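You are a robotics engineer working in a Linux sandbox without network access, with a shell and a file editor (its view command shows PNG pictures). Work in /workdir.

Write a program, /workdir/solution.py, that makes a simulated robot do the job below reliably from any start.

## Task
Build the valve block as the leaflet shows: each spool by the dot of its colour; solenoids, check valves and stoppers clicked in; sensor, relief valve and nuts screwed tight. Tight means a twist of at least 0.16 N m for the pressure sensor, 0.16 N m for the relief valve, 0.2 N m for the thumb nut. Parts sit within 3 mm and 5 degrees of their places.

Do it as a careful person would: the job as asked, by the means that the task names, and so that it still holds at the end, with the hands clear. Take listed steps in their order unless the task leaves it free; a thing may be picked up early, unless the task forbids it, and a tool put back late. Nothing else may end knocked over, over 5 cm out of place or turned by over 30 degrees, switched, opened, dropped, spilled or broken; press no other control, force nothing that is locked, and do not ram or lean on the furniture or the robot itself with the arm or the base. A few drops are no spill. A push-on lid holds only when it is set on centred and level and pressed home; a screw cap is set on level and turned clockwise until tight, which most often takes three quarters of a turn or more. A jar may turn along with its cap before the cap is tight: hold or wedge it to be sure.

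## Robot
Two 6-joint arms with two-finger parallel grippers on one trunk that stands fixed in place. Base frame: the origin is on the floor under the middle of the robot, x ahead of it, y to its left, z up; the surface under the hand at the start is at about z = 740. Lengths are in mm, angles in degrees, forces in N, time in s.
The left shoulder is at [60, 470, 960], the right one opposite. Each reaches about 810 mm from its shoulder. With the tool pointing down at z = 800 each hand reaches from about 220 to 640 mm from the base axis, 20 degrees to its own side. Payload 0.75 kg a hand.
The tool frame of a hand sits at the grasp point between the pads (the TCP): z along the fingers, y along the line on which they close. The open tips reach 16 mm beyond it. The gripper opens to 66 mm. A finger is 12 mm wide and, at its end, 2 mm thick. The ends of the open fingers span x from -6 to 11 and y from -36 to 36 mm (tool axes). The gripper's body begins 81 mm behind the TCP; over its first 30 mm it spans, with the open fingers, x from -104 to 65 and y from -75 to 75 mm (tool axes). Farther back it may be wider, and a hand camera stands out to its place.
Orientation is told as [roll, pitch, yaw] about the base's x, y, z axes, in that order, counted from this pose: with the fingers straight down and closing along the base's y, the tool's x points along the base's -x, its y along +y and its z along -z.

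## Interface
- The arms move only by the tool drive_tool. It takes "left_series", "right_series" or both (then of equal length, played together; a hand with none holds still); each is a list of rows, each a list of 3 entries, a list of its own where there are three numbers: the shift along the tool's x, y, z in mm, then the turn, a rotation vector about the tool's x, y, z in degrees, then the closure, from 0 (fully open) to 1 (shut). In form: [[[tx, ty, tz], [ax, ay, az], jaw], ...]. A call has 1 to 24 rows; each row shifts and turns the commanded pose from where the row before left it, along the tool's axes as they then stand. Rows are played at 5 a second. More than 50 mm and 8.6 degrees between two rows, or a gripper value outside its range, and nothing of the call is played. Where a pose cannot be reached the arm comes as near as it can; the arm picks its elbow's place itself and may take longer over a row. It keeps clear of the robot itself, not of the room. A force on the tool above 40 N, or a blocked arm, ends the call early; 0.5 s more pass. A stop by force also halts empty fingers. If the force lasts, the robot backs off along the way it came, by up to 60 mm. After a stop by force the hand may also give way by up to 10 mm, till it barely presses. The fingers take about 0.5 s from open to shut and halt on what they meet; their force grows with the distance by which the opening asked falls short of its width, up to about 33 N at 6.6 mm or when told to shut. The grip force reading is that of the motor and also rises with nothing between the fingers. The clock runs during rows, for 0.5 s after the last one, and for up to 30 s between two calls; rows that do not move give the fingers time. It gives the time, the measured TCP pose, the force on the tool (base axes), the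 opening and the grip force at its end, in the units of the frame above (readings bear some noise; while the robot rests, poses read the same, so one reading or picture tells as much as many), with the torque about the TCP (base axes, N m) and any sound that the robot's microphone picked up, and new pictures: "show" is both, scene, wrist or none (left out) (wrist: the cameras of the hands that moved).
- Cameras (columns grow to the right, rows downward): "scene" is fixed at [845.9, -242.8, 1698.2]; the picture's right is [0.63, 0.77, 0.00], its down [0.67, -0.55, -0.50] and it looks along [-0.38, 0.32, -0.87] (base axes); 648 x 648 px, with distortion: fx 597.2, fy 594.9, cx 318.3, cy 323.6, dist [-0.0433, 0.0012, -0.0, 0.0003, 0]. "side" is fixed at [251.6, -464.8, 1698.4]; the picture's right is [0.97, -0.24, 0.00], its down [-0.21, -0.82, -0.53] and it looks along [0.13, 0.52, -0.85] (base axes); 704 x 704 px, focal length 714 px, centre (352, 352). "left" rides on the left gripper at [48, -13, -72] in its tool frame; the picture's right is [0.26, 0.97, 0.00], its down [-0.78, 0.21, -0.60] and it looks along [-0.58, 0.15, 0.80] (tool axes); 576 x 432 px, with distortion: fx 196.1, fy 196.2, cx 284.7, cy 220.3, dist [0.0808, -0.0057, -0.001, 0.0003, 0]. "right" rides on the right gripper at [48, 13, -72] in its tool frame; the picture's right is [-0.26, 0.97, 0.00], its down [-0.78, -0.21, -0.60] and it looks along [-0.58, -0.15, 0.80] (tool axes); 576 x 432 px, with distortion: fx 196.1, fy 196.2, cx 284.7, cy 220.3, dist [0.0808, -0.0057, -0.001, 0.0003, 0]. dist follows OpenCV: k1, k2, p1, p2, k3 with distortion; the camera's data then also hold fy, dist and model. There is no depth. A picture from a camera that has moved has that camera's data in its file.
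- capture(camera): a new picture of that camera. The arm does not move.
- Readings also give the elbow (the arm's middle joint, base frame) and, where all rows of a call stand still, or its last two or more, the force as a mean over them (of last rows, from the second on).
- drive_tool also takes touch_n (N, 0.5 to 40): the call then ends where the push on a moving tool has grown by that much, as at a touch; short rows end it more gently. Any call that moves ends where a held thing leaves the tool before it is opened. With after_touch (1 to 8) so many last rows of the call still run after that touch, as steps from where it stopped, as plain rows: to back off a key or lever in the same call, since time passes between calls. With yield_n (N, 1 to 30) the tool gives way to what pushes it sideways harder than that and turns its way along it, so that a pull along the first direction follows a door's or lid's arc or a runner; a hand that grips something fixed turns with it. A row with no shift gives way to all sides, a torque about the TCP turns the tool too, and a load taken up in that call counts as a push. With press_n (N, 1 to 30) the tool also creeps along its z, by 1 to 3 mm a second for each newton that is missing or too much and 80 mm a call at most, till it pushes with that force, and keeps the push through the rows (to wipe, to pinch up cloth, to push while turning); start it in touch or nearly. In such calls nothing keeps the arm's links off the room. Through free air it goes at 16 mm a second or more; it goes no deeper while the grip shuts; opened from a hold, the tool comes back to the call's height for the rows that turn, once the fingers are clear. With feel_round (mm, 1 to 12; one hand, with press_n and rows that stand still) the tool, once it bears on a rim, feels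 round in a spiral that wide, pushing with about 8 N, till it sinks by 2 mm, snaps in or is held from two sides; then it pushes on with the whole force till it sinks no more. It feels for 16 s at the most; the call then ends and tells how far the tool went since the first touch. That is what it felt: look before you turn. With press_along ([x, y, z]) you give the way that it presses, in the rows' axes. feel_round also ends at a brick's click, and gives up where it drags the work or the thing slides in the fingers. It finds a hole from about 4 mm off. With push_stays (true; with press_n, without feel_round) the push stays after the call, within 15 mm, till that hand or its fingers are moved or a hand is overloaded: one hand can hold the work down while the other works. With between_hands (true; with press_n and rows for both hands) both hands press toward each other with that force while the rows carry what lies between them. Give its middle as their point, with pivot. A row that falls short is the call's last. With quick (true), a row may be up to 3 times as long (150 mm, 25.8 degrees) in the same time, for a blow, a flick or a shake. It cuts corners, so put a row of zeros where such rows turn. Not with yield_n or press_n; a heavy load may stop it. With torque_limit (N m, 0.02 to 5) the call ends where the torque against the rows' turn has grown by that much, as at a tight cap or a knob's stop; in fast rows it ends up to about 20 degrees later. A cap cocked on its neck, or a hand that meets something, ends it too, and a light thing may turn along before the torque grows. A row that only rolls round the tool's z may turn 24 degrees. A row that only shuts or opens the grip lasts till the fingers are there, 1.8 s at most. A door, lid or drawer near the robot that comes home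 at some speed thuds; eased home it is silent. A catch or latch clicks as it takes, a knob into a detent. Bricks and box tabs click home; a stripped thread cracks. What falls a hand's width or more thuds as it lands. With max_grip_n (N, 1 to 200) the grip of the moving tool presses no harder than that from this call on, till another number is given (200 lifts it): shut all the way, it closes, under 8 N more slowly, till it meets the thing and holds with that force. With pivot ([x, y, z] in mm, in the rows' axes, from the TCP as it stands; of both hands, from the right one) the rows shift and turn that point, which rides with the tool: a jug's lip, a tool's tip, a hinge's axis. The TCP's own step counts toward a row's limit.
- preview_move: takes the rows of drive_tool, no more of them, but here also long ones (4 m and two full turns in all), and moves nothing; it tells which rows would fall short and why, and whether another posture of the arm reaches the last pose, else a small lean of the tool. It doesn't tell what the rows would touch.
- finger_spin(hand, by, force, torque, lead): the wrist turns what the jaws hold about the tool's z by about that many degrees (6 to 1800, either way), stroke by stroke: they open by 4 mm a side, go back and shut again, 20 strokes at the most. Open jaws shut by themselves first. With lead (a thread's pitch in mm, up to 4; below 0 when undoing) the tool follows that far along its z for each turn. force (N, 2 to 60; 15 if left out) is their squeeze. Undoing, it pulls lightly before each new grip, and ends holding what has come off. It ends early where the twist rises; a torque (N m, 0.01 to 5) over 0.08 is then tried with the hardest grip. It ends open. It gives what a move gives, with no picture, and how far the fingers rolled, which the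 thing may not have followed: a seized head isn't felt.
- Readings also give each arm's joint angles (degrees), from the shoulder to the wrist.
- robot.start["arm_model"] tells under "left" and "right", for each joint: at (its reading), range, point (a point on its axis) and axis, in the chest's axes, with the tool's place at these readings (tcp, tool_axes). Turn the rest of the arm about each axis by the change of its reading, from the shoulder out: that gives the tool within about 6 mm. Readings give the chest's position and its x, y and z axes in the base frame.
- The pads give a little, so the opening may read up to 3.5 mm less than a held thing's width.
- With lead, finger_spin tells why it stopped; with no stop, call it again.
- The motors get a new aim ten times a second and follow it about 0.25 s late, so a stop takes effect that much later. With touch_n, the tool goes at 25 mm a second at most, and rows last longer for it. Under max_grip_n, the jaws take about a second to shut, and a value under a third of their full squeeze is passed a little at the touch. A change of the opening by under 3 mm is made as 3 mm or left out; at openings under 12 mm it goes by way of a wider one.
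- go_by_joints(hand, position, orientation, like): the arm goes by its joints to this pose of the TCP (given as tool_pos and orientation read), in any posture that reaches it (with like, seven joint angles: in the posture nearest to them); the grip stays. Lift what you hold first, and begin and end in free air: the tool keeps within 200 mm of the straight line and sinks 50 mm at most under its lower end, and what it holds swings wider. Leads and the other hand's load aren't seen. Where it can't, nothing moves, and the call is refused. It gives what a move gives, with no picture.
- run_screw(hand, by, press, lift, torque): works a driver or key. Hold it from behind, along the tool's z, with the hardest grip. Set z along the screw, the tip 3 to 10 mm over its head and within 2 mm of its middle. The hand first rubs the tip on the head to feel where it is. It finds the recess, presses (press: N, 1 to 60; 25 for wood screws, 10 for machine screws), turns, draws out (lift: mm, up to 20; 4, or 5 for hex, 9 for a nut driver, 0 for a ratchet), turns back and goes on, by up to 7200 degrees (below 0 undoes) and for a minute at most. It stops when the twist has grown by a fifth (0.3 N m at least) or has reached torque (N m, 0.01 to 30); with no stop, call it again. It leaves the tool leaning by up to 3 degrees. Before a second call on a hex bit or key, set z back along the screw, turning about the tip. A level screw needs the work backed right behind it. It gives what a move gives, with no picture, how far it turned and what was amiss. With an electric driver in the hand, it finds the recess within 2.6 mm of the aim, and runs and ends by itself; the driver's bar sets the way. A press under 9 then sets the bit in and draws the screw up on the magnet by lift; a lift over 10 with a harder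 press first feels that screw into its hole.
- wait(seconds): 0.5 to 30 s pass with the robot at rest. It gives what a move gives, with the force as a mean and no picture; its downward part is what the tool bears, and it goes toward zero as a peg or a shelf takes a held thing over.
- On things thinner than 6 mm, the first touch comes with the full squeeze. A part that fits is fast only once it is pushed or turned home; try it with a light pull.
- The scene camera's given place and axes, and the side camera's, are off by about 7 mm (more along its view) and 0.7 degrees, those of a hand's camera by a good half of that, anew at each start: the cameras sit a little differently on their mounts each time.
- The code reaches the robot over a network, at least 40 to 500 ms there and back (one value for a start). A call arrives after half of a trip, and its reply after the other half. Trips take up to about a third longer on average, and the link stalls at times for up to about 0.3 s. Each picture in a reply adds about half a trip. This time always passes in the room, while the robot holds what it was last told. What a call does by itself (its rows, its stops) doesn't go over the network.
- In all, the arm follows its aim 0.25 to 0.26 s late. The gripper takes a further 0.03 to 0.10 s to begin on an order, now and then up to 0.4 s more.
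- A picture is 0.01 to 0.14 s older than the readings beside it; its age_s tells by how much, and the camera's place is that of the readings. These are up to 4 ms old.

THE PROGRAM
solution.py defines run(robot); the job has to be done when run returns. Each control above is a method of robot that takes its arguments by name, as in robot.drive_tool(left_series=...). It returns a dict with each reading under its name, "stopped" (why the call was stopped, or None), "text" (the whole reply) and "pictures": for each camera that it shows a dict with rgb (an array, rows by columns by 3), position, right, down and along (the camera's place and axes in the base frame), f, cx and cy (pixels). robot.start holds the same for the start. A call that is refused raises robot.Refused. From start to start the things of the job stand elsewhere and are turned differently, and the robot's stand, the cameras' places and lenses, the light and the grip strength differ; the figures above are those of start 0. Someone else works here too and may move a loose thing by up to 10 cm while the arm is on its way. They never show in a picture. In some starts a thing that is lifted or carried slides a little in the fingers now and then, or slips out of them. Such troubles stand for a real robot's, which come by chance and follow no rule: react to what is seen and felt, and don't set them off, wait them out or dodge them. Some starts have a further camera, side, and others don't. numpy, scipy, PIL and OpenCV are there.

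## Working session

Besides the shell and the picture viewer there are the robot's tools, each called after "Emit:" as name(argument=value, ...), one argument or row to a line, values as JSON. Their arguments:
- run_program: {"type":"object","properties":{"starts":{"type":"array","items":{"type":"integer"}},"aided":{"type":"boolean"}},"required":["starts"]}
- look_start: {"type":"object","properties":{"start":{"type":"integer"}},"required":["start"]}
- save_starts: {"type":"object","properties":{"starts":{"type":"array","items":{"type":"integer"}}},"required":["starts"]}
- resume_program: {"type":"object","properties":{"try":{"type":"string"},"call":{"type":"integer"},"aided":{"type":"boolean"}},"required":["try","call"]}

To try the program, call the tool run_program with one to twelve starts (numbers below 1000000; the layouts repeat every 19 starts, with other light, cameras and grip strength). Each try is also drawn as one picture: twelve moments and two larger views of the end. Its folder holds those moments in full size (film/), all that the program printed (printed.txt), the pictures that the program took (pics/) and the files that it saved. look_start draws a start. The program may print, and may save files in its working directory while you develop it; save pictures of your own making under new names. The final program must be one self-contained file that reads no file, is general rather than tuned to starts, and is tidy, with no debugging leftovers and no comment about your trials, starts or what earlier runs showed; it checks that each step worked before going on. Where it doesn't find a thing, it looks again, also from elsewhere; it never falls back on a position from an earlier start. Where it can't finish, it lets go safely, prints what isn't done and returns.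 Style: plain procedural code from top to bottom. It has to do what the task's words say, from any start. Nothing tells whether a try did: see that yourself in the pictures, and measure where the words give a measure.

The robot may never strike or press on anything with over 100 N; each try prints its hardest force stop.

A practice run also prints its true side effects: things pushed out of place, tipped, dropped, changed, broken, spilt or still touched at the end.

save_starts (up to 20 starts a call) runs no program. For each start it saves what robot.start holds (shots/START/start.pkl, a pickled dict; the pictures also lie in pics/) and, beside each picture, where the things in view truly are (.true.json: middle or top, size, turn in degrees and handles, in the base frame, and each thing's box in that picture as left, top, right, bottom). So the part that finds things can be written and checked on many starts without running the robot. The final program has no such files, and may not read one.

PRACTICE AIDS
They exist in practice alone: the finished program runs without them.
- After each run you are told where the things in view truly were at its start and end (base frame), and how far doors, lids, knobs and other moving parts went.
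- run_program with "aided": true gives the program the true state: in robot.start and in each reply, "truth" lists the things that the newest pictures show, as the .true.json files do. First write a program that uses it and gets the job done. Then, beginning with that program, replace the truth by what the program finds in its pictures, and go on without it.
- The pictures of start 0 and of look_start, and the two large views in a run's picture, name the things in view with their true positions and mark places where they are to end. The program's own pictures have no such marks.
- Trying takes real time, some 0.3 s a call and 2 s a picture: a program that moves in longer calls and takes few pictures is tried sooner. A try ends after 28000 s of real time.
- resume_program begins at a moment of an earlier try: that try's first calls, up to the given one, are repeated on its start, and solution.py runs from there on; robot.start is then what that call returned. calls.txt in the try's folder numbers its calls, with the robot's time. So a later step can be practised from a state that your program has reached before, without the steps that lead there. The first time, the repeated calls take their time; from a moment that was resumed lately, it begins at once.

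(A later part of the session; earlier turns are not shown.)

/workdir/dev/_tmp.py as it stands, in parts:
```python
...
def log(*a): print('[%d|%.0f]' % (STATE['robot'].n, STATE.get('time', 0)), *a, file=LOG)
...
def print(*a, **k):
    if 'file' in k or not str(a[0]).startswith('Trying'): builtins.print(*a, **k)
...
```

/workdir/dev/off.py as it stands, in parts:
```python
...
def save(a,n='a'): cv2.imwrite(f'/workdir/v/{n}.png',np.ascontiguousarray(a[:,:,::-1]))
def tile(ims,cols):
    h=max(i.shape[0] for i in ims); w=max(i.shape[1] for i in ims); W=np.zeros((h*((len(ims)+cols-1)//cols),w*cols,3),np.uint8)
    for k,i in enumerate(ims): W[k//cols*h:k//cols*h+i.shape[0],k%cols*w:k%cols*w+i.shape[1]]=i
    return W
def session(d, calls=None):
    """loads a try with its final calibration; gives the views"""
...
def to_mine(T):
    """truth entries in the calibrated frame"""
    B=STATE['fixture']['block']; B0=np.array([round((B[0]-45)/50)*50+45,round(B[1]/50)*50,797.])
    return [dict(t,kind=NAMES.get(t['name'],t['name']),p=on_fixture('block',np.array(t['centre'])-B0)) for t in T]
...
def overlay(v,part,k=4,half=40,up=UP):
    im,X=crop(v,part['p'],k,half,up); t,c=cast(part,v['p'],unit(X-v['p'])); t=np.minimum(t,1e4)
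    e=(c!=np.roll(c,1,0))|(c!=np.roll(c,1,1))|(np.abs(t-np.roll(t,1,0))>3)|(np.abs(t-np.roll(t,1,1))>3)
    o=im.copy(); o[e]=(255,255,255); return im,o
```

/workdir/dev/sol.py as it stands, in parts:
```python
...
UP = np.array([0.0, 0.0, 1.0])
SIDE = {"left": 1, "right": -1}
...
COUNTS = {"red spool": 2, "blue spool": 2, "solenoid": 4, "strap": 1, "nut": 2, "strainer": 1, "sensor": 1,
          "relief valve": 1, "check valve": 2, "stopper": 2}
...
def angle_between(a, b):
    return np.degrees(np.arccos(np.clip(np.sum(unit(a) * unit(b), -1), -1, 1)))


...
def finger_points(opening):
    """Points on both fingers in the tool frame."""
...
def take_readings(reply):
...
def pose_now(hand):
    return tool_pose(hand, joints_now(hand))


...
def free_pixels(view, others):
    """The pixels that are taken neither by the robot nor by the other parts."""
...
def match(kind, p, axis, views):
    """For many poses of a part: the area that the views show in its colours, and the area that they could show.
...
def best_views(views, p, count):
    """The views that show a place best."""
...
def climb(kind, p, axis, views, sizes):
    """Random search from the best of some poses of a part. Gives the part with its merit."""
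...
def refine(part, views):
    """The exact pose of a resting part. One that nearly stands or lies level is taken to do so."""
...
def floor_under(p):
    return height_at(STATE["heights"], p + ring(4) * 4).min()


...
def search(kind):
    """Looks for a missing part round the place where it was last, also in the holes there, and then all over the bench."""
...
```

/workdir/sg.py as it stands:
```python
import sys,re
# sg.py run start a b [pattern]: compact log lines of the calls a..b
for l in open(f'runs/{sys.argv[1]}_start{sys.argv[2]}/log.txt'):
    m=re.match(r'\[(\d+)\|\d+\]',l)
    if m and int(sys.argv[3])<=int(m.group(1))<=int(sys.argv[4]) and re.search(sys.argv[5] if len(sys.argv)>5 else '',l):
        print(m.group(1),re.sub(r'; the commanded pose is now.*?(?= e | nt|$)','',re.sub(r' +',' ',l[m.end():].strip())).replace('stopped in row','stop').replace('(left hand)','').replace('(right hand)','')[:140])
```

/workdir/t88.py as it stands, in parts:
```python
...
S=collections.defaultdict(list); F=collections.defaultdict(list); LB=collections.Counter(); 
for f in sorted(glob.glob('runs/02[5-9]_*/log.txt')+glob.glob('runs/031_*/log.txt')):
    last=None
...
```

```bash
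cd /workdir && cat t82.py; python3 t82.py '03[23]_*'; cat > t93.py <<'E'
import sys; sys.path.insert(0,'dev')
from off import *
V,L=session('runs/033_start91',[438,445,479,480])
save(tile([v['rgb'] for v in V],2),'a')
E
python3 t93.py
```

```text
import sys,re,glob,collections
import numpy as np
R=collections.defaultdict(list)
for d in [d for a in sys.argv[1:] for d in sorted(glob.glob('runs/'+a))]:
    L=open(d+'/log.txt').read().split('\n')
    for i,l in enumerate(L):
        m=re.search(r'put_in (\w+) <(\D+) ',l)
        if m: kind=m.group(2)
        if re.search(r'\] +held_by_hole',l):
            rows=[x for x in L[i+1:i+6] if re.search(r'\] +\. [lr]',x)]
            P=np.array([re.search(r'\. [lr] \d+ (\S+)',x).group(1).split(',') for x in rows],float)
            R['FREE' if 'FREE' in L[i-1] else kind].append(np.linalg.norm((P[1]-P[2])[:2]))
for k,v in R.items(): print('%-13s'%k,' '.join('%.1f'%x for x in sorted(v)) if len(v)<30 else '%d: '%len(v)+' '.join('%.1f'%x for x in sorted(v)[:3])+' .. %.1f .. '%np.median(v)+' '.join('%.1f'%x for x in sorted(v)[-8:]))
red spool     32: 0.1 0.2 0.3 .. 0.9 .. 1.7 1.9 1.9 1.9 1.9 2.1 2.2 2.9
blue spool    32: 0.3 0.4 0.4 .. 0.6 .. 1.5 1.7 1.7 1.8 1.9 2.0 2.1 2.4
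strap         1.2 1.3 1.4 1.4 1.4 1.6 1.6 1.6 1.7 1.8 1.8 1.9 1.9 2.0 2.0 2.4
nut           32: 0.1 0.1 0.1 .. 0.7 .. 1.0 1.0 1.1 1.1 1.1 1.2 1.4 1.7
strainer      0.1 0.1 0.3 0.8 0.9 0.9 0.9 0.9 0.9 0.9 1.0 1.0 1.1 1.1 1.2 2.2
sensor        0.4 0.4 0.6 0.7 0.8 0.8 0.9 0.9 0.9 1.4 1.5 2.3 2.8 3.2 3.3 3.4
relief valve  0.2 0.3 0.5 0.9 1.0 1.0 1.0 1.2 1.2 1.3 1.6 2.3 2.3 2.4 3.0 5.7 12.8
check valve   0.1 0.1 0.1 0.3 0.3 0.7 0.8 0.9 0.9 1.0 1.3 1.6 1.6
solenoid      1.7 1.7 1.9
stopper       0.7
```

View /workdir/v/a.png

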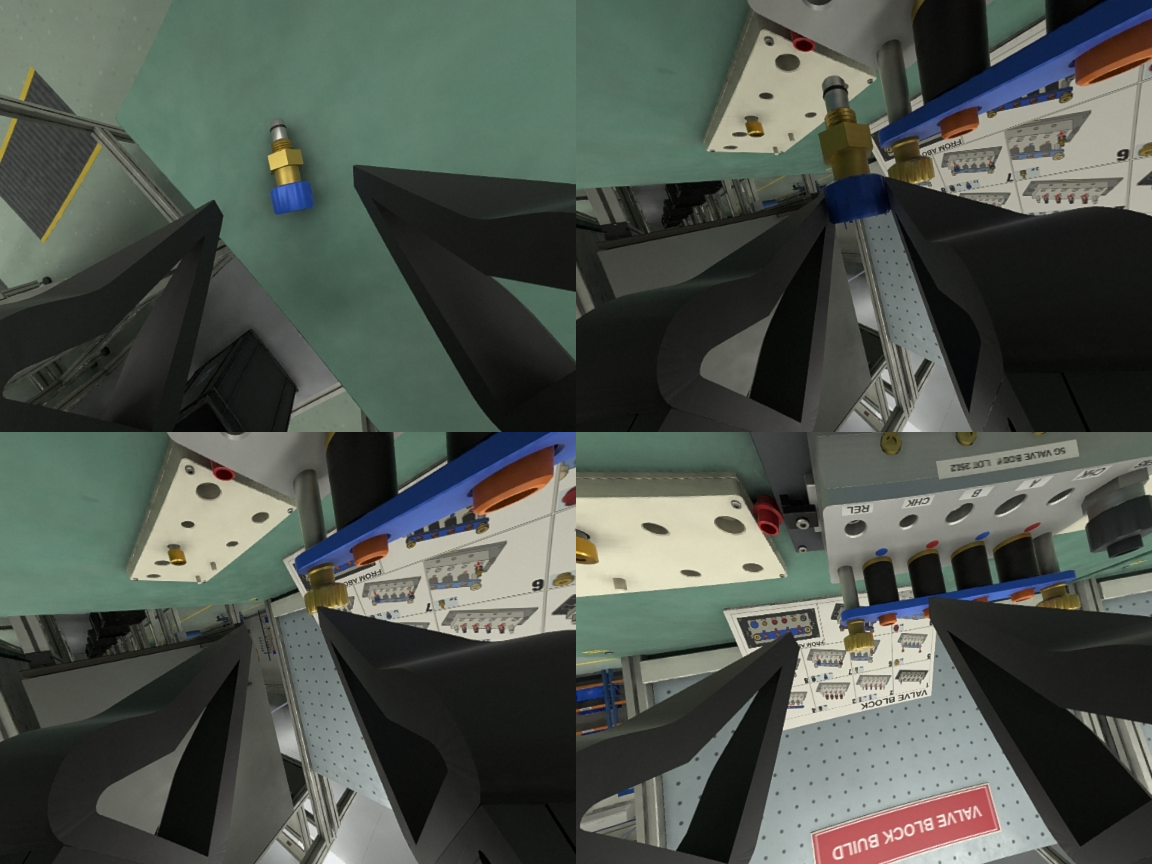

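```bash
cd /workdir && cat > t93.py <<'E'
import sys; sys.path.insert(0,'dev')
from off import *
ims=[]
def show(d,calls):
    V,L=session(d,calls)
    for v in V:
        h=v['note'].get('held')
        take_readings([e for e in L if e['n']==v['n']][0]['rep'])
        if h:
            P,A=pose_now(v['camera']); part={'kind':h['kind'],'p':P+A@h['p'],'axis':A@h['axis']}
            print(v['n'],h['p'],h['axis'])
        else:
            part=min([q for q in v['note']['loose'] if q['kind']=='relief valve'],key=lambda q:np.linalg.norm(q['p']-v['p']))
            part=refine(part,[free_pixels(w,[]) for w in V if not w['note'].get('held')]); print(part['p'],part['axis'])
        ims.extend(overlay(v,part,4,45))
show('runs/033_start91',[437,438,445])
save(tile(ims,4),'a')
E
python3 t93.py; grep -nE 'best_move <(left|right) relief|TROUBLE|put_in .* <relief|= held_by|PIC' runs/033_start89/log.txt | grep -A12 'best_move <.* relief' | cut -c1-150 | head -50
```

```text
[ 364.41 -616.39  753.37] [ 0.87 -0.5  -0.  ]
[ 364.41 -616.39  753.37] [ 0.87 -0.5  -0.  ]
445 [22.07  0.   17.22] [-0.87 -0.   -0.5 ]
728:[452|1201]   = best_move <right relief valve 457,-379,772 b0 cost 0/0 -> seat 416,-289,806> 
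731:[454|1208]   . r 18 44.8,-245.2,5.1 m 0.8,0.9,-0.7 F 0,-0,1 T-0.01 w66.1    PIC 
732:[455|1212]   . r 15 16.3,-180.1,46.9 m 0.0,-0.9,-0.1 F 3,2,-1 T-0.01 w66.1    PIC 
737:[455|1212]   = best_move <right relief valve 459,-385,773 b7 cost 0/1 -> seat 416,-289,806> 
740:[457|1217]   . r 11 14.1,-186.0,48.0 m 0.6,-0.5,-0.3 F 3,1,-1 T0.05 w66.1    PIC 
749:[461|1226]  put_in right <relief valve 416,-289,806 t0 y0> 0.0,1.0,0.0
750:[462|1229]   . r 11 -22.0,-90.6,81.7 m 1.7,-0.7,0.4 F -2,-1,-1 T-0.04 w25.5    PIC nt
793:[499|1296]    = held_by_hole False 
796:[501|1300]   TROUBLE the relief valve did not go in
798:[502|1304]   . r 11 -102.1,184.5,42.8 m -1.5,-0.6,-0.9 F -3,-3,0 T-0.03 w25.5    PIC nt
807:[509|1314]   = best_move <right relief valve 341,-18,769 b-15 cost 0/1 -> seat 416,-289,806> 
810:[511|1319]   . r 12 -113.1,207.8,47.0 m -1.0,0.4,0.5 F -1,-6,1 T0.06 w66.1    PIC 
811:[512|1323]   . r 12 -101.2,181.4,44.8 m 0.9,-1.2,-0.3 F 3,4,-1 T-0.03 w66.1    PIC 
817:[512|1323]   = best_move <right relief valve 334,-28,754 b-90 cost 0/15 -> table 327,-606,754> 
820:[514|1331]   . r 10 -72.2,179.1,28.1 m 1.2,-0.8,1.3 F -4,-5,0 T-0.05 w66.1    PIC 
821:[515|1334]   . r 10 -100.5,193.8,7.5 m -1.6,0.9,-0.6 F 2,4,-1 T0.03 w66.1    PIC 
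831:[520|1348]   . r 22 -96.0,-421.8,8.3 m -0.1,-2.6,0.4 F 2,0,-2 T0.00 w25.5    PIC nt
838:[525|1356]   = best_move <right relief valve 327,-606,754 b-45 cost 0/5 -> seat 416,-289,806> 
841:[527|1360]   . r 9 -124.9,-469.1,6.7 m 0.2,-1.2,-0.2 F -1,2,1 T-0.02 w65.5    PIC 
842:[528|1363]   . r 9 -92.3,-420.5,4.1 m 0.7,0.4,0.4 F -3,1,1 T0.00 w65.5    PIC 
851:[532|1372]  put_in right <relief valve 416,-289,806 t0 y0> 0.9,0.4,0.0
852:[533|1377]   . r 18 -28.7,-87.4,82.3 m 0.4,0.7,-0.9 F 0,0,0 T-0.03 w25.5    PIC nt
871:[546|1399]    = held_by_hole True 
874:[549|1404]   . r 7 -29.9,-85.8,85.5 m -0.3,-0.1,-0.7 F -0,-1,-2 T0.02 w34.4    PIC nt
913:[584|1482]   . r 7 -27.0,-91.2,79.0 m 1.1,-0.6,-0.8 F -0,-0,-2 T-0.01 w34.4    PIC nt
921:[586|1487]   . r 13 -104.3,-189.0,-2.9 m 0.2,0.3,1.9 F 1,-1,0 T0.05 w66.1    PIC 
922:[587|1492]   . r 20 -160.6,-131.6,2.6 m -0.2,-0.1,-0.1 F 0,1,1 T-0.04 w66.1    PIC 
935:[595|1513]   . r 23 -31.1,-47.8,60.7 m 0.2,0.7,-0.1 F -1,-2,0 T0.06 w15.4    PIC e -0.3,1.3,0.1 t2 y132
946:[602|1525]   . r 7 -30.9,-49.3,60.0 m -0.0,-0.5,-1.3 F 0,-0,-2 T0.05 w24.4    PIC e 0.0,0.0,0.0 t1 y132
951:[604|1532]   . r 20 -167.2,-374.9,-3.5 m 0.6,0.2,1.1 F 1,-0,1 T-0.01 w65.5    PIC 
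```

View /workdir/v/a.png

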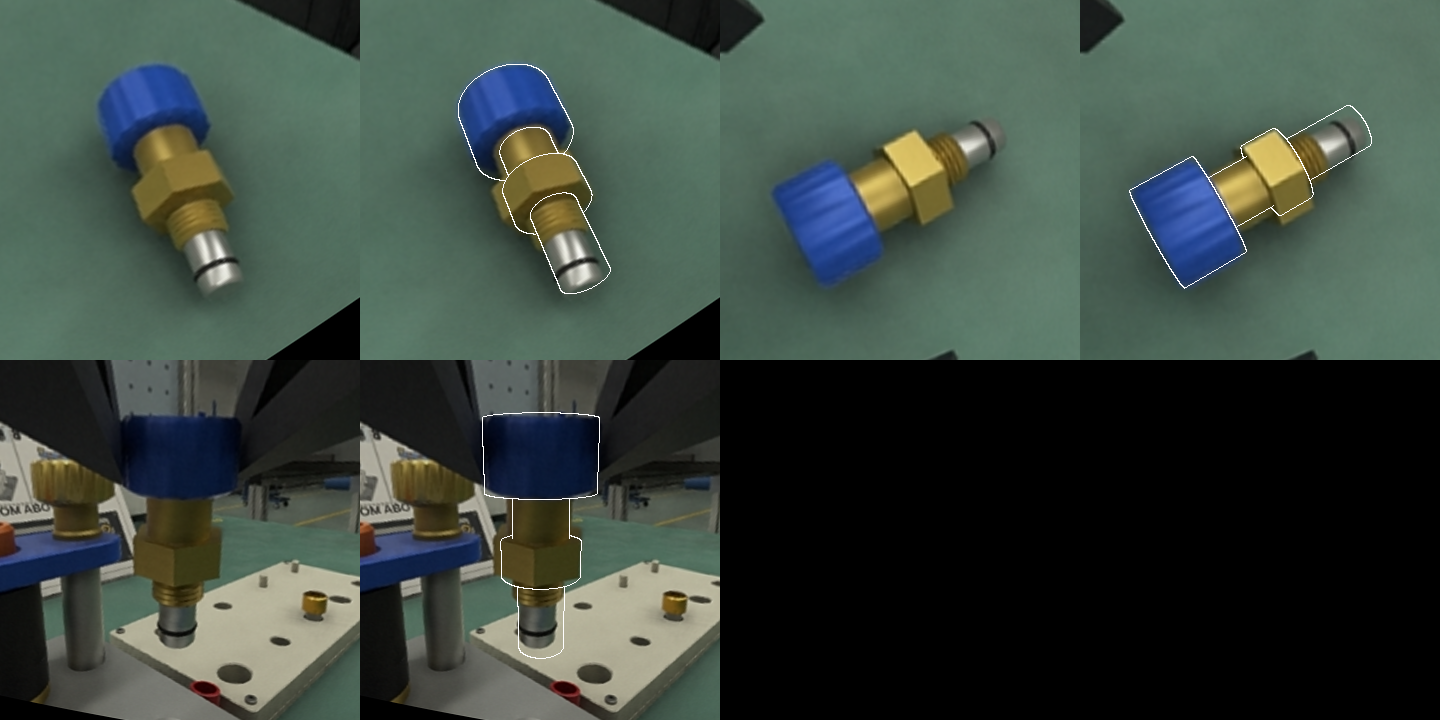

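```bash
cd /workdir && cat > t94.py <<'E'
import sys,re; sys.path.insert(0,'dev')
from off import *
from multiprocessing import Pool
def job(d):
    V,L=session(d,[]); byn={e['n']:e for e in L}; out=[]
    lines=open(d+'/log.txt').read().split('\n')
    for i,l in enumerate(lines):
        m=re.search(r'\] +take_up <(\w+) (\D+) (-?\d+),(-?\d+),(\d+) b(-?\d+)(\S*) .*-> seat',l)
        if not m: continue
        hand,kind=m.group(1),m.group(2); place=np.array(m.group(3,4,5),float)
        rows=[]
        for x in lines[i+1:i+16]:
            if 'put_in' in x or 'TROUBLE' in x: break
            r=re.match(r'\[(\d+)\|\d+\] +\. [lr] (\d+) (\S+) m (\S+) F (\S+) T\S+ w(\S+)',x)
            if r: rows.append((int(r.group(1)),int(r.group(2)),np.array(r.group(4).split(','),float),np.array(r.group(5).split(','),float),float(r.group(6))))
        if 'put_in' not in x or len(rows)<4: continue
        j=lines.index(x,i); hov=None
        for y in lines[j+1:j+5]:
            if 'PIC' in y: hov=int(re.match(r'\[(\d+)',y).group(1)); break
        if hov is None: continue
        sinkrows=rows[1:-2]; k5=max(k for k,r in enumerate(rows[:-2]) if r[1]==5) if any(r[1]==5 for r in rows[:-2]) else None
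        if k5 is None: continue
        take_readings(byn[rows[k5][0]]['rep']); P5,A0=pose_now(hand); goal=P5[2]-rows[k5][2][2]
        take_readings(byn[rows[-2][0]]['rep']); P0,A0=pose_now(hand)
        force=max(r[3][2] for r in rows[k5:-2])
        e=byn[hov]; h=e['note'].get('held'); T=[t for t in to_mine(e['rep'].get('truth') or []) if t['kind']==kind]
        if not h or not T: continue
        take_readings(e['rep']); P,A=pose_now(hand); t=min(T,key=lambda t:np.linalg.norm(t['p']-P-A@h['p']))
        err=A.T@(t['p']-P)-h['p']
        if np.linalg.norm(err)>15: continue
        low=(P0+finger_points(h['width']+9)@A0.T)[...,2].min()-floor_under(place)
        out.append(dict(d=d,n=hov,kind=kind,place=place,b=int(m.group(6)),short=P0[2]-goal,force=force,low=low,up=err@(A0.T@UP),err=err,hand=hand,lying=abs((A0@h['axis'])[2])<.5,tilt=t['tilt'],extra=len(rows)-k5-3))
    return out
R=sum(Pool(2).map(job,sorted(glob.glob('runs/02[5-9]_*')+glob.glob('runs/03[123]_*'))),[])
pickle.dump(R,open('t94.pkl','wb'))
ly=[r for r in R if r['lying']]
print(len(R),len(ly))
for lo,hi in ((-9,0),(0,.8),(.8,1.5),(1.5,2.2),(2.2,3),(3,9)):
    s=[r for r in ly if lo<=r['short']<hi]
    if s: print(lo,hi,len(s),'up',np.percentile([r['up'] for r in s],[5,25,50,75,95]),'low',np.percentile([r['low'] for r in s],[10,50,90]),'F',np.median([r['force'] for r in s]))
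for r in ly:
    if r['short']>1.5 or abs(r['up'])>2.5: print(r['d'][5:],r['n'],r['kind'],r['place'],r['b'],'short %.1f F %.0f low %.1f up %.1f'%(r['short'],r['force'],r['low'],r['up']),r['tilt'])
E
time python3 t94.py
```

```text
1062 465
-9 0 233 up [-2.44 -1.11  0.06  0.98  1.97] low [0.42 2.69 5.13] F 1.0
0 0.8 140 up [-2.11 -0.27  0.36  1.26  2.61] low [0.54 2.86 5.97] F 1.0
0.8 1.5 37 up [-0.92  0.06  0.88  1.3   1.93] low [0.83 1.75 3.61] F 8.0
1.5 2.2 14 up [-1.43  0.21  1.01  1.61  2.14] low [1.81 2.13 2.66] F 9.0
2.2 3 21 up [-0.23  0.3   0.64  1.28  2.26] low [1.72 2.68 3.42] F 9.0
3 9 20 up [-0.08  0.07  0.54  0.82  2.59] low [2.3  3.26 4.17] F 10.0
025_start19 166 solenoid [707. 393. 755.] 60 short 3.8 F 6 low 3.1 up 0.6 0
025_start19 220 strap [324.  99. 760.] 90 short -0.5 F 0 low 5.1 up -2.6 0
025_start19 569 check valve [ 361. -233.  748.] -53 short 1.8 F 9 low 2.0 up 1.0 1
025_start20 150 solenoid [471. 637. 754.] -45 short 0.4 F 1 low 3.2 up -3.0 2
025_start20 195 solenoid [636. 157. 756.] 60 short 1.5 F 7 low 2.7 up -3.3 5
025_start22 164 solenoid [453. 461. 754.] -60 short 3.1 F 10 low 2.3 up 0.7 1
025_start26 183 solenoid [338. 105. 754.] 60 short 3.6 F 9 low 3.1 up 0.0 1
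025_start26 204 solenoid [629. 372. 754.] -45 short 3.6 F 8 low 3.8 up 0.0 1
025_start28 117 red spool [323. 619. 748.] -45 short 2.7 F 11 low 3.1 up 1.7 1
025_start28 165 solenoid [326. 438. 753.] -53 short -0.2 F 2 low 1.8 up 2.7 4
025_start28 305 strap [368.  50. 760.] 68 short -0.8 F 1 low 3.6 up -3.7 0
025_start29 427 strainer [ 379. -604.  749.] -45 short 2.4 F 8 low 3.2 up 2.0 2
025_start30 129 blue spool [327. 498. 748.] -53 short 2.1 F 9 low 2.1 up 0.2 2
025_start34 217 strap [329.   0. 760.] 68 short -1.2 F 2 low 3.5 up -3.0 1
025_start37 123 solenoid [626. 357. 754.] -60 short 3.8 F 11 low 2.4 up 0.7 2
026_start39 125 solenoid [453. 577. 751.] -53 short 0.5 F 9 low 0.1 up 2.8 4
026_start41 181 solenoid [453. 462. 754.] -60 short 2.5 F 11 low 1.7 up -0.1 1
026_start43 105 solenoid [278. 443. 754.] 53 short 2.2 F 13 low 1.0 up 0.4 1
026_start43 198 solenoid [328. 591. 755.] 38 short 2.3 F 9 low 3.4 up 0.3 1
026_start43 215 strap [322. 199. 761.] 90 short -0.7 F 2 low 4.8 up -2.6 0
026_start44 178 solenoid [373. 228. 754.] -45 short 2.8 F 8 low 2.0 up 0.1 1
026_start45 199 solenoid [628. 373. 754.] -60 short 3.2 F 8 low 3.0 up -1.7 2
026_start45 262 solenoid [388. 136. 754.] 53 short 3.2 F 16 low 3.0 up 0.1 1
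026_start47 192 solenoid [317. 616. 754.] -45 short -0.1 F 1 low 5.1 up 2.5 0
026_start48 215 blue spool [ 379. -465.  748.] -53 short 1.8 F 10 low 1.6 up 0.2 1
026_start48 477 strainer [ 322. -615.  749.] -45 short 2.8 F 10 low 3.7 up 0.9 0
026_start48 656 check valve [ 347. -632.  748.] -45 short 1.3 F 10 low 2.8 up 2.9 1
026_start49 143 red spool [412. 528. 748.] -60 short 2.0 F 9 low 2.0 up -0.4 4
026_start49 216 solenoid [474. 584. 753.] -60 short 0.1 F 1 low 2.0 up 3.1 4
027_start50 168 solenoid [379. 326. 754.] -45 short 2.8 F 16 low 3.0 up 1.4 1
027_start50 533 check valve [ 314. -125.  748.] -60 short 2.4 F 8 low 3.0 up 0.3 1
027_start51 121 solenoid [334.  52. 754.] 53 short 2.4 F 11 low 2.1 up 0.6 1
027_start51 163 solenoid [279. -29. 754.] 60 short 3.2 F 10 low 2.7 up 0.2 1
027_start51 587 check valve [ 311. -635.  747.] -45 short 0.5 F 4 low 0.7 up 2.9 1
027_start52 589 check valve [ 414. -135.  749.] -60 short 2.4 F 8 low 2.9 up 2.3 1
027_start54 111 blue spool [389.  82. 748.] -60 short 1.6 F 9 low 1.9 up 0.2 1
027_start54 283 solenoid [ 268. -374.  754.] -45 short 3.3 F 8 low 3.6 up 0.1 4
027_start54 621 check valve [ 379. -294.  748.] -45 short 1.9 F 9 low 2.6 up 1.6 0
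027_start56 162 solenoid [624. 359. 754.] 60 short 3.0 F 8 low 2.0 up 1.3 1
027_start58 141 solenoid [468. 591. 750.] -53 short 0.2 F 5 low -0.5 up 3.6 6
027_start58 189 solenoid [489. 506. 757.] -38 short -1.4 F 2 low 5.7 up -3.3 9
027_start60 169 solenoid [453. 462. 754.] -53 short 2.9 F 11 low 2.6 up 0.3 1
027_start64 229 solenoid [628. 372. 754.] -45 short 4.2 F 11 low 4.2 up 0.5 1
027_start64 640 check valve [ 311. -174.  749.] 38 short 0.6 F 2 low 1.2 up -9.1 22
027_start64 750 check valve [390.  60. 750.] -38 short 2.6 F 7 low 4.5 up -0.7 1
027_start67 398 strainer [ 313. -619.  749.] -45 short 1.8 F 9 low 2.7 up 1.1 1
027_start67 567 check valve [ 352. -617.  747.] -45 short 0.8 F 7 low 2.2 up 3.2 3
027_start67 644 check valve [ 364. -476.  746.] -60 short 0.6 F 5 low 0.9 up 3.6 1
027_start67 718 check valve [ 291. -582.  748.] -45 short -0.0 F 1 low 2.4 up 2.5 2
027_start67 849 check valve [ 339. -561.  747.] -45 short 0.5 F 2 low 1.7 up 2.6 2
028_start51 139 solenoid [335.  51. 755.] 53 short 4.8 F 8 low 4.8 up 3.4 1
028_start52 619 check valve [ 414. -135.  749.] 60 short 1.7 F 12 low 2.2 up 2.4 0
028_start67 657 check valve [ 354. -618.  748.] -45 short 2.5 F 12 low 3.1 up 2.7 0
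028_start74 637 check valve [ 659. -418.  749.] 53 short -0.8 F 1 low 1.6 up -2.5 6
029_start112 262 strap [321. -99. 759.] -90 short -0.4 F 2 low 5.3 up -5.2 0
029_start75 201 solenoid [624. 358. 755.] 60 short 2.2 F 9 low 1.3 up 0.1 1
029_start77 251 solenoid [447. 213. 754.] -60 short 3.6 F 11 low 2.3 up 0.7 1
029_start78 147 solenoid [324. 136. 754.] -45 short 3.3 F 10 low 3.4 up 0.0 2
029_start78 181 solenoid [ 411. -629.  754.] -53 short 0.2 F 1 low 2.5 up -2.6 1
029_start79 188 solenoid [452. 462. 754.] -53 short 2.4 F 10 low 1.9 up 0.7 1
029_start80 177 solenoid [530.  84. 755.] 38 short 2.4 F 5 low 2.7 up 1.0 1
029_start81 235 solenoid [374. 602. 755.] 38 short 2.3 F 9 low 3.2 up 0.9 1
029_start81 592 check valve [272.   6. 748.] 60 short 1.5 F 6 low 1.8 up 0.7 1
029_start83 183 solenoid [339. 104. 755.] 60 short 3.2 F 12 low 2.9 up 0.1 1
029_start83 207 solenoid [629. 373. 754.] -45 short 3.6 F 10 low 3.5 up 0.7 1
032_start111 694 check valve [ 300. -424.  748.] -45 short 1.9 F 9 low 2.2 up 1.6 1
032_start85 235 solenoid [340. 457. 752.] -45 short 0.6 F 4 low 1.9 up 2.6 4
033_start89 148 solenoid [335.  51. 755.] 53 short 4.1 F 8 low 4.2 up 2.5 0
033_start89 192 solenoid [279. -29. 755.] 60 short 3.7 F 10 low 3.5 up 2.3 1
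033_start90 212 strap [318.  98. 760.] 90 short 0.4 F 1 low 6.5 up -6.4 0
033_start90 588 check valve [ 415. -134.  748.] -60 short 2.0 F 8 low 2.6 up 1.8 1
033_start91 229 strap [328.   0. 760.] 68 short -0.5 F 2 low 4.2 up -2.7 0
033_start92 200 solenoid [407.  57. 754.] -53 short 4.1 F 9 low 3.5 up 1.5 1
033_start92 291 strap [320. -99. 760.] -90 short -0.8 F 1 low 5.1 up -5.9 0
033_start92 667 check valve [ 380. -295.  748.] -45 short 1.6 F 11 low 2.1 up 1.0 1
033_start94 171 solenoid [625. 358. 754.] -60 short 3.3 F 9 low 2.0 up 0.4 1
033_start94 224 strap [321. 102. 759.] 90 short -1.1 F 3 low 4.7 up -4.8 0
033_start94 682 stopper [ 434. -332.  751.] 53 short -0.3 F 3 low 1.6 up 3.3 4
033_start95 629 check valve [ 360. -234.  748.] -60 short 1.6 F 8 low 2.0 up 2.0 1
033_start97 158 solenoid [534. 332. 754.] -45 short 3.6 F 11 low 3.6 up 1.0 2
033_start97 177 solenoid [325. 137. 754.] -53 short 2.4 F 9 low 1.9 up -0.2 2
033_start97 211 solenoid [ 399. -607.  753.] 38 short -0.5 F 2 low -0.8 up -2.6 1
033_start98 175 solenoid [453. 460. 754.] -53 short 2.9 F 12 low 2.0 up 0.3 1
real	0m13.061s
user	0m22.612s
sys	0m0.502s
```

```bash
cd /workdir && cat > t95.py <<'E'
import sys,re,glob,collections,numpy as np
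kindw=sys.argv[1]; rows=[]
for d in sorted(glob.glob('runs/02[5-9]_*')+glob.glob('runs/03[1-9]_*')):
    try: L=open(d+'/log.txt').read().split('\n')
    except: continue
    for i,l in enumerate(L):
        m=re.search(r'\] +take_up <(\w+) (\D+) (-?\d+),(-?\d+),(\d+) b(-?\d+)(\S*) .*-> seat',l)
        if m: last=m; ti=i
        m=re.search(r'\] +find_hole (\w+) (\D+) (\S+)',l)
        if m and m.group(2)==kindw:
            j=next(j for j in range(i,len(L)) if '= find_hole' in L[j] or 'lead_in' in L[j] or 'TROUBLE' in L[j])
            p=np.array(m.group(3).split(','),float); q=re.search(r'= find_hole (\S+)',L[j]); off=np.array(q.group(1).split(','),float)-p if q else None
            k=next((k for k in range(15) if off is not None and abs(1.15*np.sqrt(k)-np.hypot(*off[:2]))<.09 and abs(off[0]-1.15*np.sqrt(k)*np.cos(np.radians(137.5*k)))<.15),None)
            bad=[x.split('TROUBLE')[1][:30] for x in L[j:j+40] if 'TROUBLE' in x and kindw in x]
            sh=[float(re.search(r' m (\S+)',x).group(1).split(',')[2]) for x in L[ti:i] if re.search(r'\. [lr] 3 ',x)]
            rows.append((int(last.group(5))>760,int(last.group(6)),k,j-i-1,d[5:],bad,sh[:1],off))
for up in (True,False):
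    r=[x for x in rows if x[0]==up]; print('upright' if up else 'lying',len(r),collections.Counter(x[2] for x in r),'b',collections.Counter(x[1] for x in r).most_common(8))
    for x in r:
        if x[2]!=0 or x[5]: print('   ',x[1:])
E
python3 t95.py 'relief valve'; python3 t95.py sensor
```

```text
upright 43 Counter({0: 41, 12: 1, 6: 1}) b [(0, 17), (-7, 15), (-30, 5), (-15, 4), (-60, 1), (7, 1)]
    (-7, 12, 47, '027_start51', [' the relief valve is not in it'], [-0.3], array([-3.5,  2. ,  0. ]))
    (7, 6, 29, '033_start89', [' the relief valve did not go i'], [-0.2], array([-0.7, -2.7,  0. ]))
lying 27 Counter({0: 19, 1: 3, 2: 3, 7: 1, 4: 1}) b [(-45, 10), (60, 7), (-60, 4), (53, 3), (-53, 2), (45, 1)]
    (60, 1, 11, '027_start52', [' the relief valve is not in it'], [0.1], array([-0.9, -0.8,  0. ]))
    (-60, 2, 14, '027_start55', [], [-0.3], array([0.1, 1.6, 0. ]))
    (-53, 2, 11, '027_start74', [' the relief valve is not in it'], [-0.1], array([0.1, 1.6, 0. ]))
    (60, 1, 13, '028_start52', [], [4.6], array([-0.9, -0.8,  0. ]))
    (-45, 2, 14, '028_start74', [], [0.2], array([0.2, 1.7, 0. ]))
    (-45, 7, 33, '029_start112', [], [-0.5], array([-1.4,  2.7,  0. ]))
    (-60, 1, 9, '033_start207', [], [2.9], array([-0.8, -0.7,  0. ]))
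    (-60, 4, 26, '033_start91', [' the relief valve is not in it'], [2.7], array([-2.3,  0.4,  0. ]))
upright 4 Counter({0: 4}) b [(0, 4)]
lying 64 Counter({0: 61, 2: 1, 3: 1, 1: 1}) b [(53, 14), (60, 14), (-53, 12), (-60, 9), (-45, 9), (45, 6)]
    (60, 2, 13, '027_start56', [], [2.1], array([0.1, 1.6, 0. ]))
    (60, 3, 19, '028_start51', [], [0.2], array([ 1.2, -1.6,  0. ]))
    (-45, 0, 3, '029_start79', [' the sensor did not go in'], [0.5], array([0., 0., 0.]))
    (60, 1, 10, '033_start89', [], [0.3], array([-0.9, -0.7,  0. ]))
```

```bash
cd /workdir && python3 sg.py 033 89 452 502 '^(?!.*loose <)' | cut -c1-120
```

```text
452 . r 7 -27.2,89.8,80.7 m 0.7,-0.4,-0.6 F -0,0,-3 T0.02 w31.4 PIC nt
452 TURNED sensor 1102.5 True
452 = do_step True
452 do_step [<relief valve 416,-289,806 t0 y0>]
452 best_move [<relief valve 457,-379,772 t0 y0 sh0.62>] [<relief valve 416,-289,806 t0 y0>]
452 = best_move <right relief valve 457,-379,772 b0 cost 0/0 -> seat 416,-289,806>
452 look_before <right relief valve 457,-379,772 b0 cost 0/0 -> seat 416,-289,806>
453 . r 0 -27.3,90.3,81.3 m 0.6,0.1,-0.0 F -0,1,-1 T-0.02 w31.4 nt
454 . r 18 44.8,-245.2,5.1 m 0.8,0.9,-0.7 F 0,-0,1 T-0.01 w66.1 PIC
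455 . r 15 16.3,-180.1,46.9 m 0.0,-0.9,-0.1 F 3,2,-1 T-0.01 w66.1 PIC
455 review [2] <relief valve 457,-379,772 t0 y0 sh0.62>
455 measure <relief valve 459,-385,773 t11 y131 sh0.66 sn0.97> 2 nt
455 = look_before False
455 best_move [<relief valve 459,-385,773 t11 y131 sh0.66>] [<relief valve 416,-289,806 t0 y0>]
455 = best_move <right relief valve 459,-385,773 b7 cost 0/1 -> seat 416,-289,806>
455 look_before <right relief valve 459,-385,773 b7 cost 0/1 -> seat 416,-289,806>
456 . r 0 16.2,-180.1,46.9 m -0.1,-0.9,-0.1 F 0,1,-1 T-0.01 w66.1
457 . r 11 14.1,-186.0,48.0 m 0.6,-0.5,-0.3 F 3,1,-1 T0.05 w66.1 PIC
457 review [2] <relief valve 459,-385,773 t11 y131 sh0.66>
457 measure <relief valve 458,-384,773 t0 y0 sh0.67 sn0.96> 2 nt
457 = look_before True
457 take_up <right relief valve 458,-384,773 b7 cost 0/1 -> seat 416,-289,806>
458 . r 7 16.6,-189.1,19.4 m -0.2,-0.6,-0.1 F -0,1,1 T-0.04 w45.9
459 . r 5 16.7,-189.2,2.6 m -0.1,-0.7,0.1 F 1,-2,2 T-0.01 w45.9
460 . r 3 16.6,-189.2,2.3 m -0.2,-0.7,-0.2 F 0,-1,3 T-0.02 w25.5
461 . r 6 16.8,-189.1,45.4 m 0.2,0.1,-1.9 F -0,-0,-3 T0.01 w25.5 nt
461 put_in right <relief valve 416,-289,806 t0 y0> 0.0,1.0,0.0
462 . r 11 -22.0,-90.6,81.7 m 1.7,-0.7,0.4 F -2,-1,-1 T-0.04 w25.5 PIC nt
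462 lead_in right relief valve 420.4,-288.8,851.9
462 find_hole right relief valve 420.4,-288.8,851.9
463 . r 6 -23.7,-90.4,59.9 m -0.1,-0.6,-0.4 F -0,-0,0 T0.00 w25.5 nt
464 . r 4 -21.9,-89.7,54.3 m 1.7,0.3,5.0 F -0,-0,12 T-0.02 w25.5 nt
465 . r 3 -21.3,-90.0,54.2 m 2.2,0.1,4.9 F 1,-1,15 T0.02 w25.5 nt
466 . r 7 -23.8,-90.3,59.3 m -0.2,-0.4,-1.0 F 1,-0,-0 T-0.02 w25.5 nt
467 . r 4 -22.8,-90.4,54.3 m 0.7,-0.3,5.0 F 0,-1,12 T-0.06 w25.5 nt
468 . r 3 -22.2,-90.3,54.0 m 1.4,-0.3,4.8 F -0,-1,17 T-0.02 w25.5 nt
469 . r 7 -25.2,-90.3,60.2 m -0.7,0.4,-0.1 F 0,-0,-1 T-0.01 w25.5 nt
470 . r 4 -23.4,-90.1,54.2 m 1.0,0.7,4.9 F 0,-1,12 T-0.04 w25.5 nt
471 . r 3 -22.9,-90.3,54.2 m 1.5,0.5,4.9 F 0,0,18 T-0.01 w25.5 nt
472 . r 7 -22.8,-88.8,60.3 m 0.7,-0.5,0.0 F 1,0,1 T-0.02 w25.5 nt
473 . r 7 -24.9,-86.9,60.1 m -1.4,1.4,-0.1 F -0,0,-0 T-0.02 w25.5 nt
474 . r 7 -24.2,-87.7,59.8 m -0.7,0.6,-0.4 F 1,1,0 T-0.01 w25.5 nt
475 . r 4 -23.9,-88.1,54.4 m -0.5,0.3,5.2 F -2,0,12 T0.04 w25.5 nt
476 . r 3 -22.3,-88.0,54.1 m 1.2,0.4,4.9 F 1,-1,17 T0.05 w25.5 nt
477 . r 7 -24.0,-92.2,58.3 m -1.5,-0.7,-2.0 F -0,-1,1 T0.02 w25.5 nt
478 . r 7 -21.4,-90.7,61.9 m 1.1,0.8,1.7 F 0,0,-1 T-0.01 w25.5 nt
479 . r 7 -22.5,-90.8,61.2 m -0.0,0.7,0.9 F -0,-0,0 T-0.02 w25.5 nt
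480 . r 4 -21.8,-90.9,54.1 m 0.6,0.8,4.8 F -1,-0,10 T-0.04 w25.5 nt
481 . r 3 -21.5,-90.8,54.0 m 0.9,0.8,4.7 F -0,1,14 T-0.01 w25.5 nt
482 . r 7 -25.3,-89.4,61.3 m 0.6,0.1,1.0 F 1,-1,-0 T0.00 w25.5 nt
483 . r 5 -24.0,-88.8,54.0 m 1.8,0.8,4.7 F 0,-0,12 T-0.01 w25.5 nt
484 . r 3 -23.1,-89.0,53.4 m 2.8,0.6,4.2 F 1,0,14 T-0.01 w25.5 nt
485 . r 7 -21.3,-88.6,60.1 m 0.2,-0.1,-0.2 F 0,0,0 T-0.01 w25.5 nt
486 . r 4 -20.5,-88.4,53.2 m 0.9,0.2,4.0 F 0,-2,9 T0.03 w25.5 nt
487 . r 3 -19.8,-88.7,53.1 m 1.6,-0.0,3.8 F 1,0,13 T0.00 w25.5 nt
488 . r 7 -23.6,-93.1,60.5 m 0.8,-0.5,0.2 F 0,0,1 T0.00 w25.5 nt
489 . r 7 -24.4,-92.4,60.1 m 0.0,0.2,-0.1 F -1,-0,1 T-0.01 w25.5 nt
490 . r 4 -23.5,-92.1,52.9 m 0.8,0.7,3.6 F -1,-0,10 T0.03 w25.5 nt
491 . r 3 -21.8,-92.3,52.2 m 2.5,0.4,2.9 F 3,-1,14 T-0.01 w25.5 nt
491 = find_hole 419.7,-291.5,851.9
492 . r 3 -17.9,-92.3,50.6 m 6.5,0.3,11.3 F 3,-2,16 T-0.02 w25.5 nt
493 . r 3 -16.3,-92.9,48.2 m 8.1,-0.3,8.9 F 5,2,16 T-0.08 w25.5 nt
494 . r 3 -26.4,-94.6,36.6 m -2.0,-2.0,-2.6 F 1,1,9 T-0.01 w25.5 nt
495 . r 1 -26.9,-94.8,36.7 m -2.2,-2.1,-2.6 F -1,-2,-2 T0.02 w25.5 nt
495 = lead_in True
495 held_by_hole right
496 . r 1 -26.9,-94.5,36.9 m -0.0,0.3,0.2 F 0,-0,-1 T-0.02 w25.5 nt
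497 . r 3 -27.3,-86.9,36.9 m -0.3,1.6,-0.0 F -3,-1,-2 T0.01 w25.5 nt
498 . r 3 -27.1,-99.7,36.2 m -0.2,0.8,-0.7 F 4,2,-2 T-0.05 w25.5 nt
499 . r 1 -26.7,-92.8,37.1 m 0.2,0.5,0.2 F -2,-1,-0 T0.05 w25.5 nt
499 = held_by_hole False
500 . r 1 -26.9,-92.8,37.3 m -0.2,0.0,0.3 F -2,-1,-2 T0.03 w25.5 nt
501 . r 6 -26.8,-93.3,79.6 m 0.1,-0.5,-1.7 F 0,-0,-2 T-0.01 w25.5 nt
501 TROUBLE the relief valve did not go in
501 put_down right <relief valve 341,-18,769 t0 y0> -0.9,0.5,0.0
502 . r 11 -102.1,184.5,42.8 m -1.5,-0.6,-0.9 F -3,-3,0 T-0.03 w25.5 PIC nt
```

```bash
cd /workdir && cat > t96.py <<'E'
import sys,re; sys.path.insert(0,'dev')
from off import *
from multiprocessing import Pool
def job(d):
    rows=[]; L=open(d+'/log.txt').read().split('\n')
    for i,l in enumerate(L):
        m=re.match(r'\[(\d+)\|\d+\] +review \[(\d)\] <(\D+) (-?\d+),(-?\d+),(\d+) t(\d+)',l)
        m2=m and re.search(r'measure <(\D+) (-?\d+),(-?\d+),(\d+) t(\d+) y(-?\d+) .*> \d (nt|e \S+ t(\d+))',L[i+1])
        if m and m2 and int(m2.group(5))<25 and m2.group(1)==m.group(3): rows.append((int(m.group(1)),m.group(3),np.array(m2.group(2,3,4),float),m2.group(8)))
    pics=[int(re.match(r'\[(\d+)',l).group(1)) for l in L if 'PIC' in l and re.search(r'\] +\. [lr]',l)]
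    pairs={n:[k for k in pics if k<=n][-2:] for n,_,_,_ in rows}
    V,LL=session(d,sorted({k for v in pairs.values() for k in v})); out=[]
    for n,kind,p,tt in rows:
        views=[v for v in V if v['n'] in pairs[n] and v['camera'] in SIDE]
        views=best_views(views,p,2)
        if len(views)<2: continue
        others=[q for q in views[-1]['note'].get('loose',[])+views[-1]['note'].get('fitted',[]) if np.linalg.norm(q['p']-p)>12]
        views=[free_pixels(v,others) for v in views]
        part=climb(kind,p[None],UP[None],views,(2,1.5,1,.5)); part=refine(part,views)
        out.append((d[5:],n,kind,p,float(angle_between(part['axis'],UP)),tt,part['share']))
    return out
R=sum(Pool(2).map(job,sorted(glob.glob('runs/029_*')+glob.glob('runs/03[123]_*')+glob.glob('runs/027_start51')+glob.glob('runs/028_*'))),[])
for kind in COUNTS:
    r=[x for x in R if x[2]==kind]
    if r:
        print(kind,len(r),np.percentile([x[4] for x in r],[50,75,90,100]))
        for x in r:
            if x[4]>1.5: print('    ',x[0],x[1],x[3],'tilt %.1f'%x[4],'true',x[5],'%.2f'%x[6])
E
time python3 t96.py
```

```text
red spool 74 [0.19 0.29 0.39 6.53]
     028_start74 74 [392.  97. 765.] tilt 6.5 true 0 0.33
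     029_start78 56 [371. 125. 766.] tilt 6.5 true 0 0.41
     029_start83 89 [399. 103. 764.] tilt 4.6 true 0 0.46
     029_start83 109 [340. 186. 764.] tilt 5.3 true 0 0.36
blue spool 77 [0.15 0.23 0.3  0.45]
solenoid 6 [0.4  0.47 0.53 0.58]
nut 72 [ 0.16  0.21  0.3  13.58]
     027_start51 268 [ 607. -322.  751.] tilt 10.9 true 0 0.63
     027_start51 270 [ 606. -322.  751.] tilt 8.3 true 0 0.68
     029_start81 321 [ 483. -249.  751.] tilt 10.9 true 0 0.56
     029_start83 380 [ 600. -435.  768.] tilt 13.6 true 0 0.61
     033_start88 234 [ 555. -291.  756.] tilt 11.0 true 10 0.69
strainer 32 [0.17 0.25 0.42 7.43]
     029_start82 378 [ 586. -249.  763.] tilt 7.4 true 0 0.41
     032_start85 488 [ 324. -359.  763.] tilt 5.6 true 0 0.53
sensor 3 [ 0.17  5.68  9.   11.2 ]
     029_start79 464 [338. 742. 765.] tilt 11.2 true None -0.06
relief valve 27 [ 0.21  2.3   7.16 11.07]
     027_start51 391 [ 459. -384.  772.] tilt 11.1 true None 0.66
     027_start51 394 [ 454. -378.  771.] tilt 5.5 true None 0.64
     029_start83 581 [ 331. -243.  769.] tilt 4.2 true None 0.65
     033_start89 455 [ 459. -385.  773.] tilt 8.2 true None 0.68
     033_start89 457 [ 458. -384.  773.] tilt 6.4 true None 0.66
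     033_start91 483 [421. -80. 815.] tilt 11.1 true None -0.99
     033_start92 574 [ 521. -353.  774.] tilt 6.2 true None 0.60
check valve 9 [0.07 0.08 2.   9.6 ]
     029_start86 579 [ 466. -478.  760.] tilt 9.6 true 0 0.68
stopper 90 [ 0.11  0.16 10.09 18.8 ]
     027_start51 624 [ 354. -452.  750.] tilt 13.0 true 0 0.43
     028_start52 715 [413. 118. 802.] tilt 18.8 true 19 0.63
     028_start52 717 [413. 118. 802.] tilt 13.1 true 19 0.63
     029_start77 715 [660. -96. 751.] tilt 10.1 true 0 0.60
     029_start79 35 [640.  33. 751.] tilt 9.9 true 0 0.59
     029_start79 37 [640.  33. 751.] tilt 9.1 true 0 0.60
     029_start79 695 [584.  39. 751.] tilt 10.4 true 0 0.54
     029_start82 620 [ 698. -285.  751.] tilt 8.6 true 0 0.51
     029_start82 622 [ 697. -285.  751.] tilt 9.7 true 0 0.54
     029_start83 719 [ 552. -197.  755.] tilt 8.9 true 14 0.61
     029_start83 721 [ 552. -197.  754.] tilt 9.1 true 14 0.62
     032_start111 63 [ 325. -394.  751.] tilt 8.3 true 0 0.62
     032_start87 70 [ 397. -123.  751.] tilt 10.5 true 0 0.60
     033_start89 638 [ 274. -443.  751.] tilt 8.7 true 0 0.49
     033_start90 618 [ 518. -337.  751.] tilt 8.2 true 0 0.56
     033_start90 620 [ 518. -337.  751.] tilt 10.2 true 0 0.58
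     033_start96 626 [659. -97. 751.] tilt 9.9 true 0 0.56
     033_start96 628 [659. -97. 751.] tilt 11.1 true 0 0.60
     033_start97 614 [ 363. -426.  751.] tilt 8.2 true 0 0.62
     033_start98 37 [639.  32. 751.] tilt 9.4 true 0 0.56
     033_start98 658 [585.  40. 752.] tilt 10.1 true 0 0.52
     033_start98 661 [585.  39. 752.] tilt 10.5 true 0 0.53
real	1m18.060s
user	2m13.553s
sys	0m1.441s
```

```bash
cd /workdir && cat > t97.py <<'E'
import sys,re,glob,collections,numpy as np
C=collections.defaultdict(collections.Counter); X=[]
for d in sorted(glob.glob('runs/02[5-9]_*')+glob.glob('runs/03[1-9]_*')):
    try: L=open(d+'/log.txt').read().split('\n')
    except: continue
    for i,l in enumerate(L):
        m=re.search(r'\] +find_hole (\w+) (\D+) (\S+)',l)
        if m:
            kind=m.group(2)
            j=next(j for j in range(i,len(L)) if '= find_hole' in L[j] or 'lead_in' in L[j] or 'TROUBLE' in L[j])
            p=np.array(m.group(3).split(','),float); q=re.search(r'= find_hole (\S+)',L[j]); off=np.array(q.group(1).split(','),float)-p if q else None
            k=next((k for k in range(15) if off is not None and abs(1.15*np.sqrt(k)-np.hypot(*off[:2]))<.09 and abs(off[0]-1.15*np.sqrt(k)*np.cos(np.radians(137.5*k)))<.15),None)
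            rows=[int(re.search(r'\. [lr] (\d+)',x).group(1)) for x in L[i+1:j] if re.search(r'\. [lr] (\d+)',x)]
            push=rows[-1]==3 and rows[-2] in (3,4,5)
            e=next((e for e in range(j,len(L)) if 'best_move' in L[e] or 'screw_tight' in L[e] or 'do_step' in L[e]),len(L))
            bad=any('TROUBLE' in x for x in L[j:e])
            first=k==0 and sum(r in(3,4,5) for r in rows)<=2
            C[kind][('first' if first else 'k%s'%k if k is None or k<1 else 'k1-3' if k<4 else 'k4+','push' if push else '-','BAD' if bad else '')]+=1
            if bad: X.append((kind,d[5:],L[i][:10],k,push))
for k,c in C.items(): print(k,' | '.join('%s: %d'%(' '.join(a),n) for a,n in sorted(c.items())))
for x in X: print(x)
E
python3 t97.py
```

```text
red spool first - : 84 | first - BAD: 1 | first push : 46 | k0 - : 2 | k0 push : 3 | k1-3 - : 2 | k1-3 push : 1 | kNone push BAD: 1
blue spool first - : 78 | first push : 52 | k0 - : 1 | k0 push : 6 | k1-3 push : 1 | k1-3 push BAD: 1
solenoid first - : 228 | first - BAD: 1 | first push : 23 | first push BAD: 1 | k0 - : 8 | k0 push : 6 | k1-3 - : 5 | k1-3 - BAD: 1 | k1-3 push : 1 | k4+ - : 2
strap first - : 54 | first push : 13
nut first - : 86 | first push : 40 | k0 - : 3 | k0 push : 2 | k1-3 push : 3
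strainer first - : 45 | first push : 18 | k0 - : 3 | k4+ - : 1
sensor first - : 53 | first - BAD: 1 | first push : 5 | k0 - : 4 | k0 push : 2 | k1-3 - : 3
relief valve first - : 51 | first push : 7 | k0 - : 1 | k0 push : 1 | k1-3 - : 2 | k1-3 - BAD: 2 | k1-3 push : 2 | k4+ - : 2 | k4+ push BAD: 2
check valve first - : 56 | first - BAD: 2 | first push : 58 | k0 - : 4 | k0 push : 5 | k1-3 - : 2 | k1-3 - BAD: 1 | k1-3 push : 3 | k4+ - BAD: 1 | k4+ push : 1 | k4+ push BAD: 1 | kNone push BAD: 2
stopper first - : 54 | first - BAD: 4 | first push : 44 | first push BAD: 1 | k0 - : 4 | k0 push : 11 | k1-3 - : 1 | k1-3 - BAD: 1 | k1-3 push : 3 | k4+ - : 1 | k4+ push : 10 | kNone push BAD: 2
('stopper', '025_start19', '[603|1567]', 1, False)
('stopper', '025_start22', '[598|1462]', 0, True)
('red spool', '025_start28', '[38|268]  ', 0, False)
('solenoid', '025_start30', '[205|640] ', 0, False)
('check valve', '025_start34', '[465|1248]', 0, False)
('check valve', '025_start36', '[610|1582]', 0, False)
('stopper', '026_start39', '[618|1505]', 0, False)
('blue spool', '026_start48', '[138|471] ', 3, True)
('red spool', '026_start49', '[59|277]  ', None, True)
('solenoid', '026_start49', '[216|576] ', 1, False)
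('stopper', '026_start49', '[658|1517]', 0, False)
('relief valve', '027_start52', '[464|1142]', 1, False)
('solenoid', '027_start60', '[205|656] ', 0, True)
('check valve', '027_start64', '[640|1627]', 1, False)
('check valve', '027_start67', '[567|1404]', 6, False)
('check valve', '027_start67', '[644|1559]', None, True)
('check valve', '027_start67', '[718|1694]', 13, True)
('relief valve', '027_start74', '[502|1335]', 2, False)
('stopper', '028_start52', '[673|1414]', 0, False)
('check valve', '028_start67', '[657|1478]', None, True)
('sensor', '029_start79', '[444|1115]', 0, False)
('stopper', '029_start80', '[583|1380]', 0, False)
('stopper', '032_start87', '[700|1877]', None, True)
('relief valve', '033_start89', '[462|1229]', 6, True)
('relief valve', '033_start91', '[445|1081]', 4, True)
('stopper', '033_start94', '[682|1693]', None, True)
```

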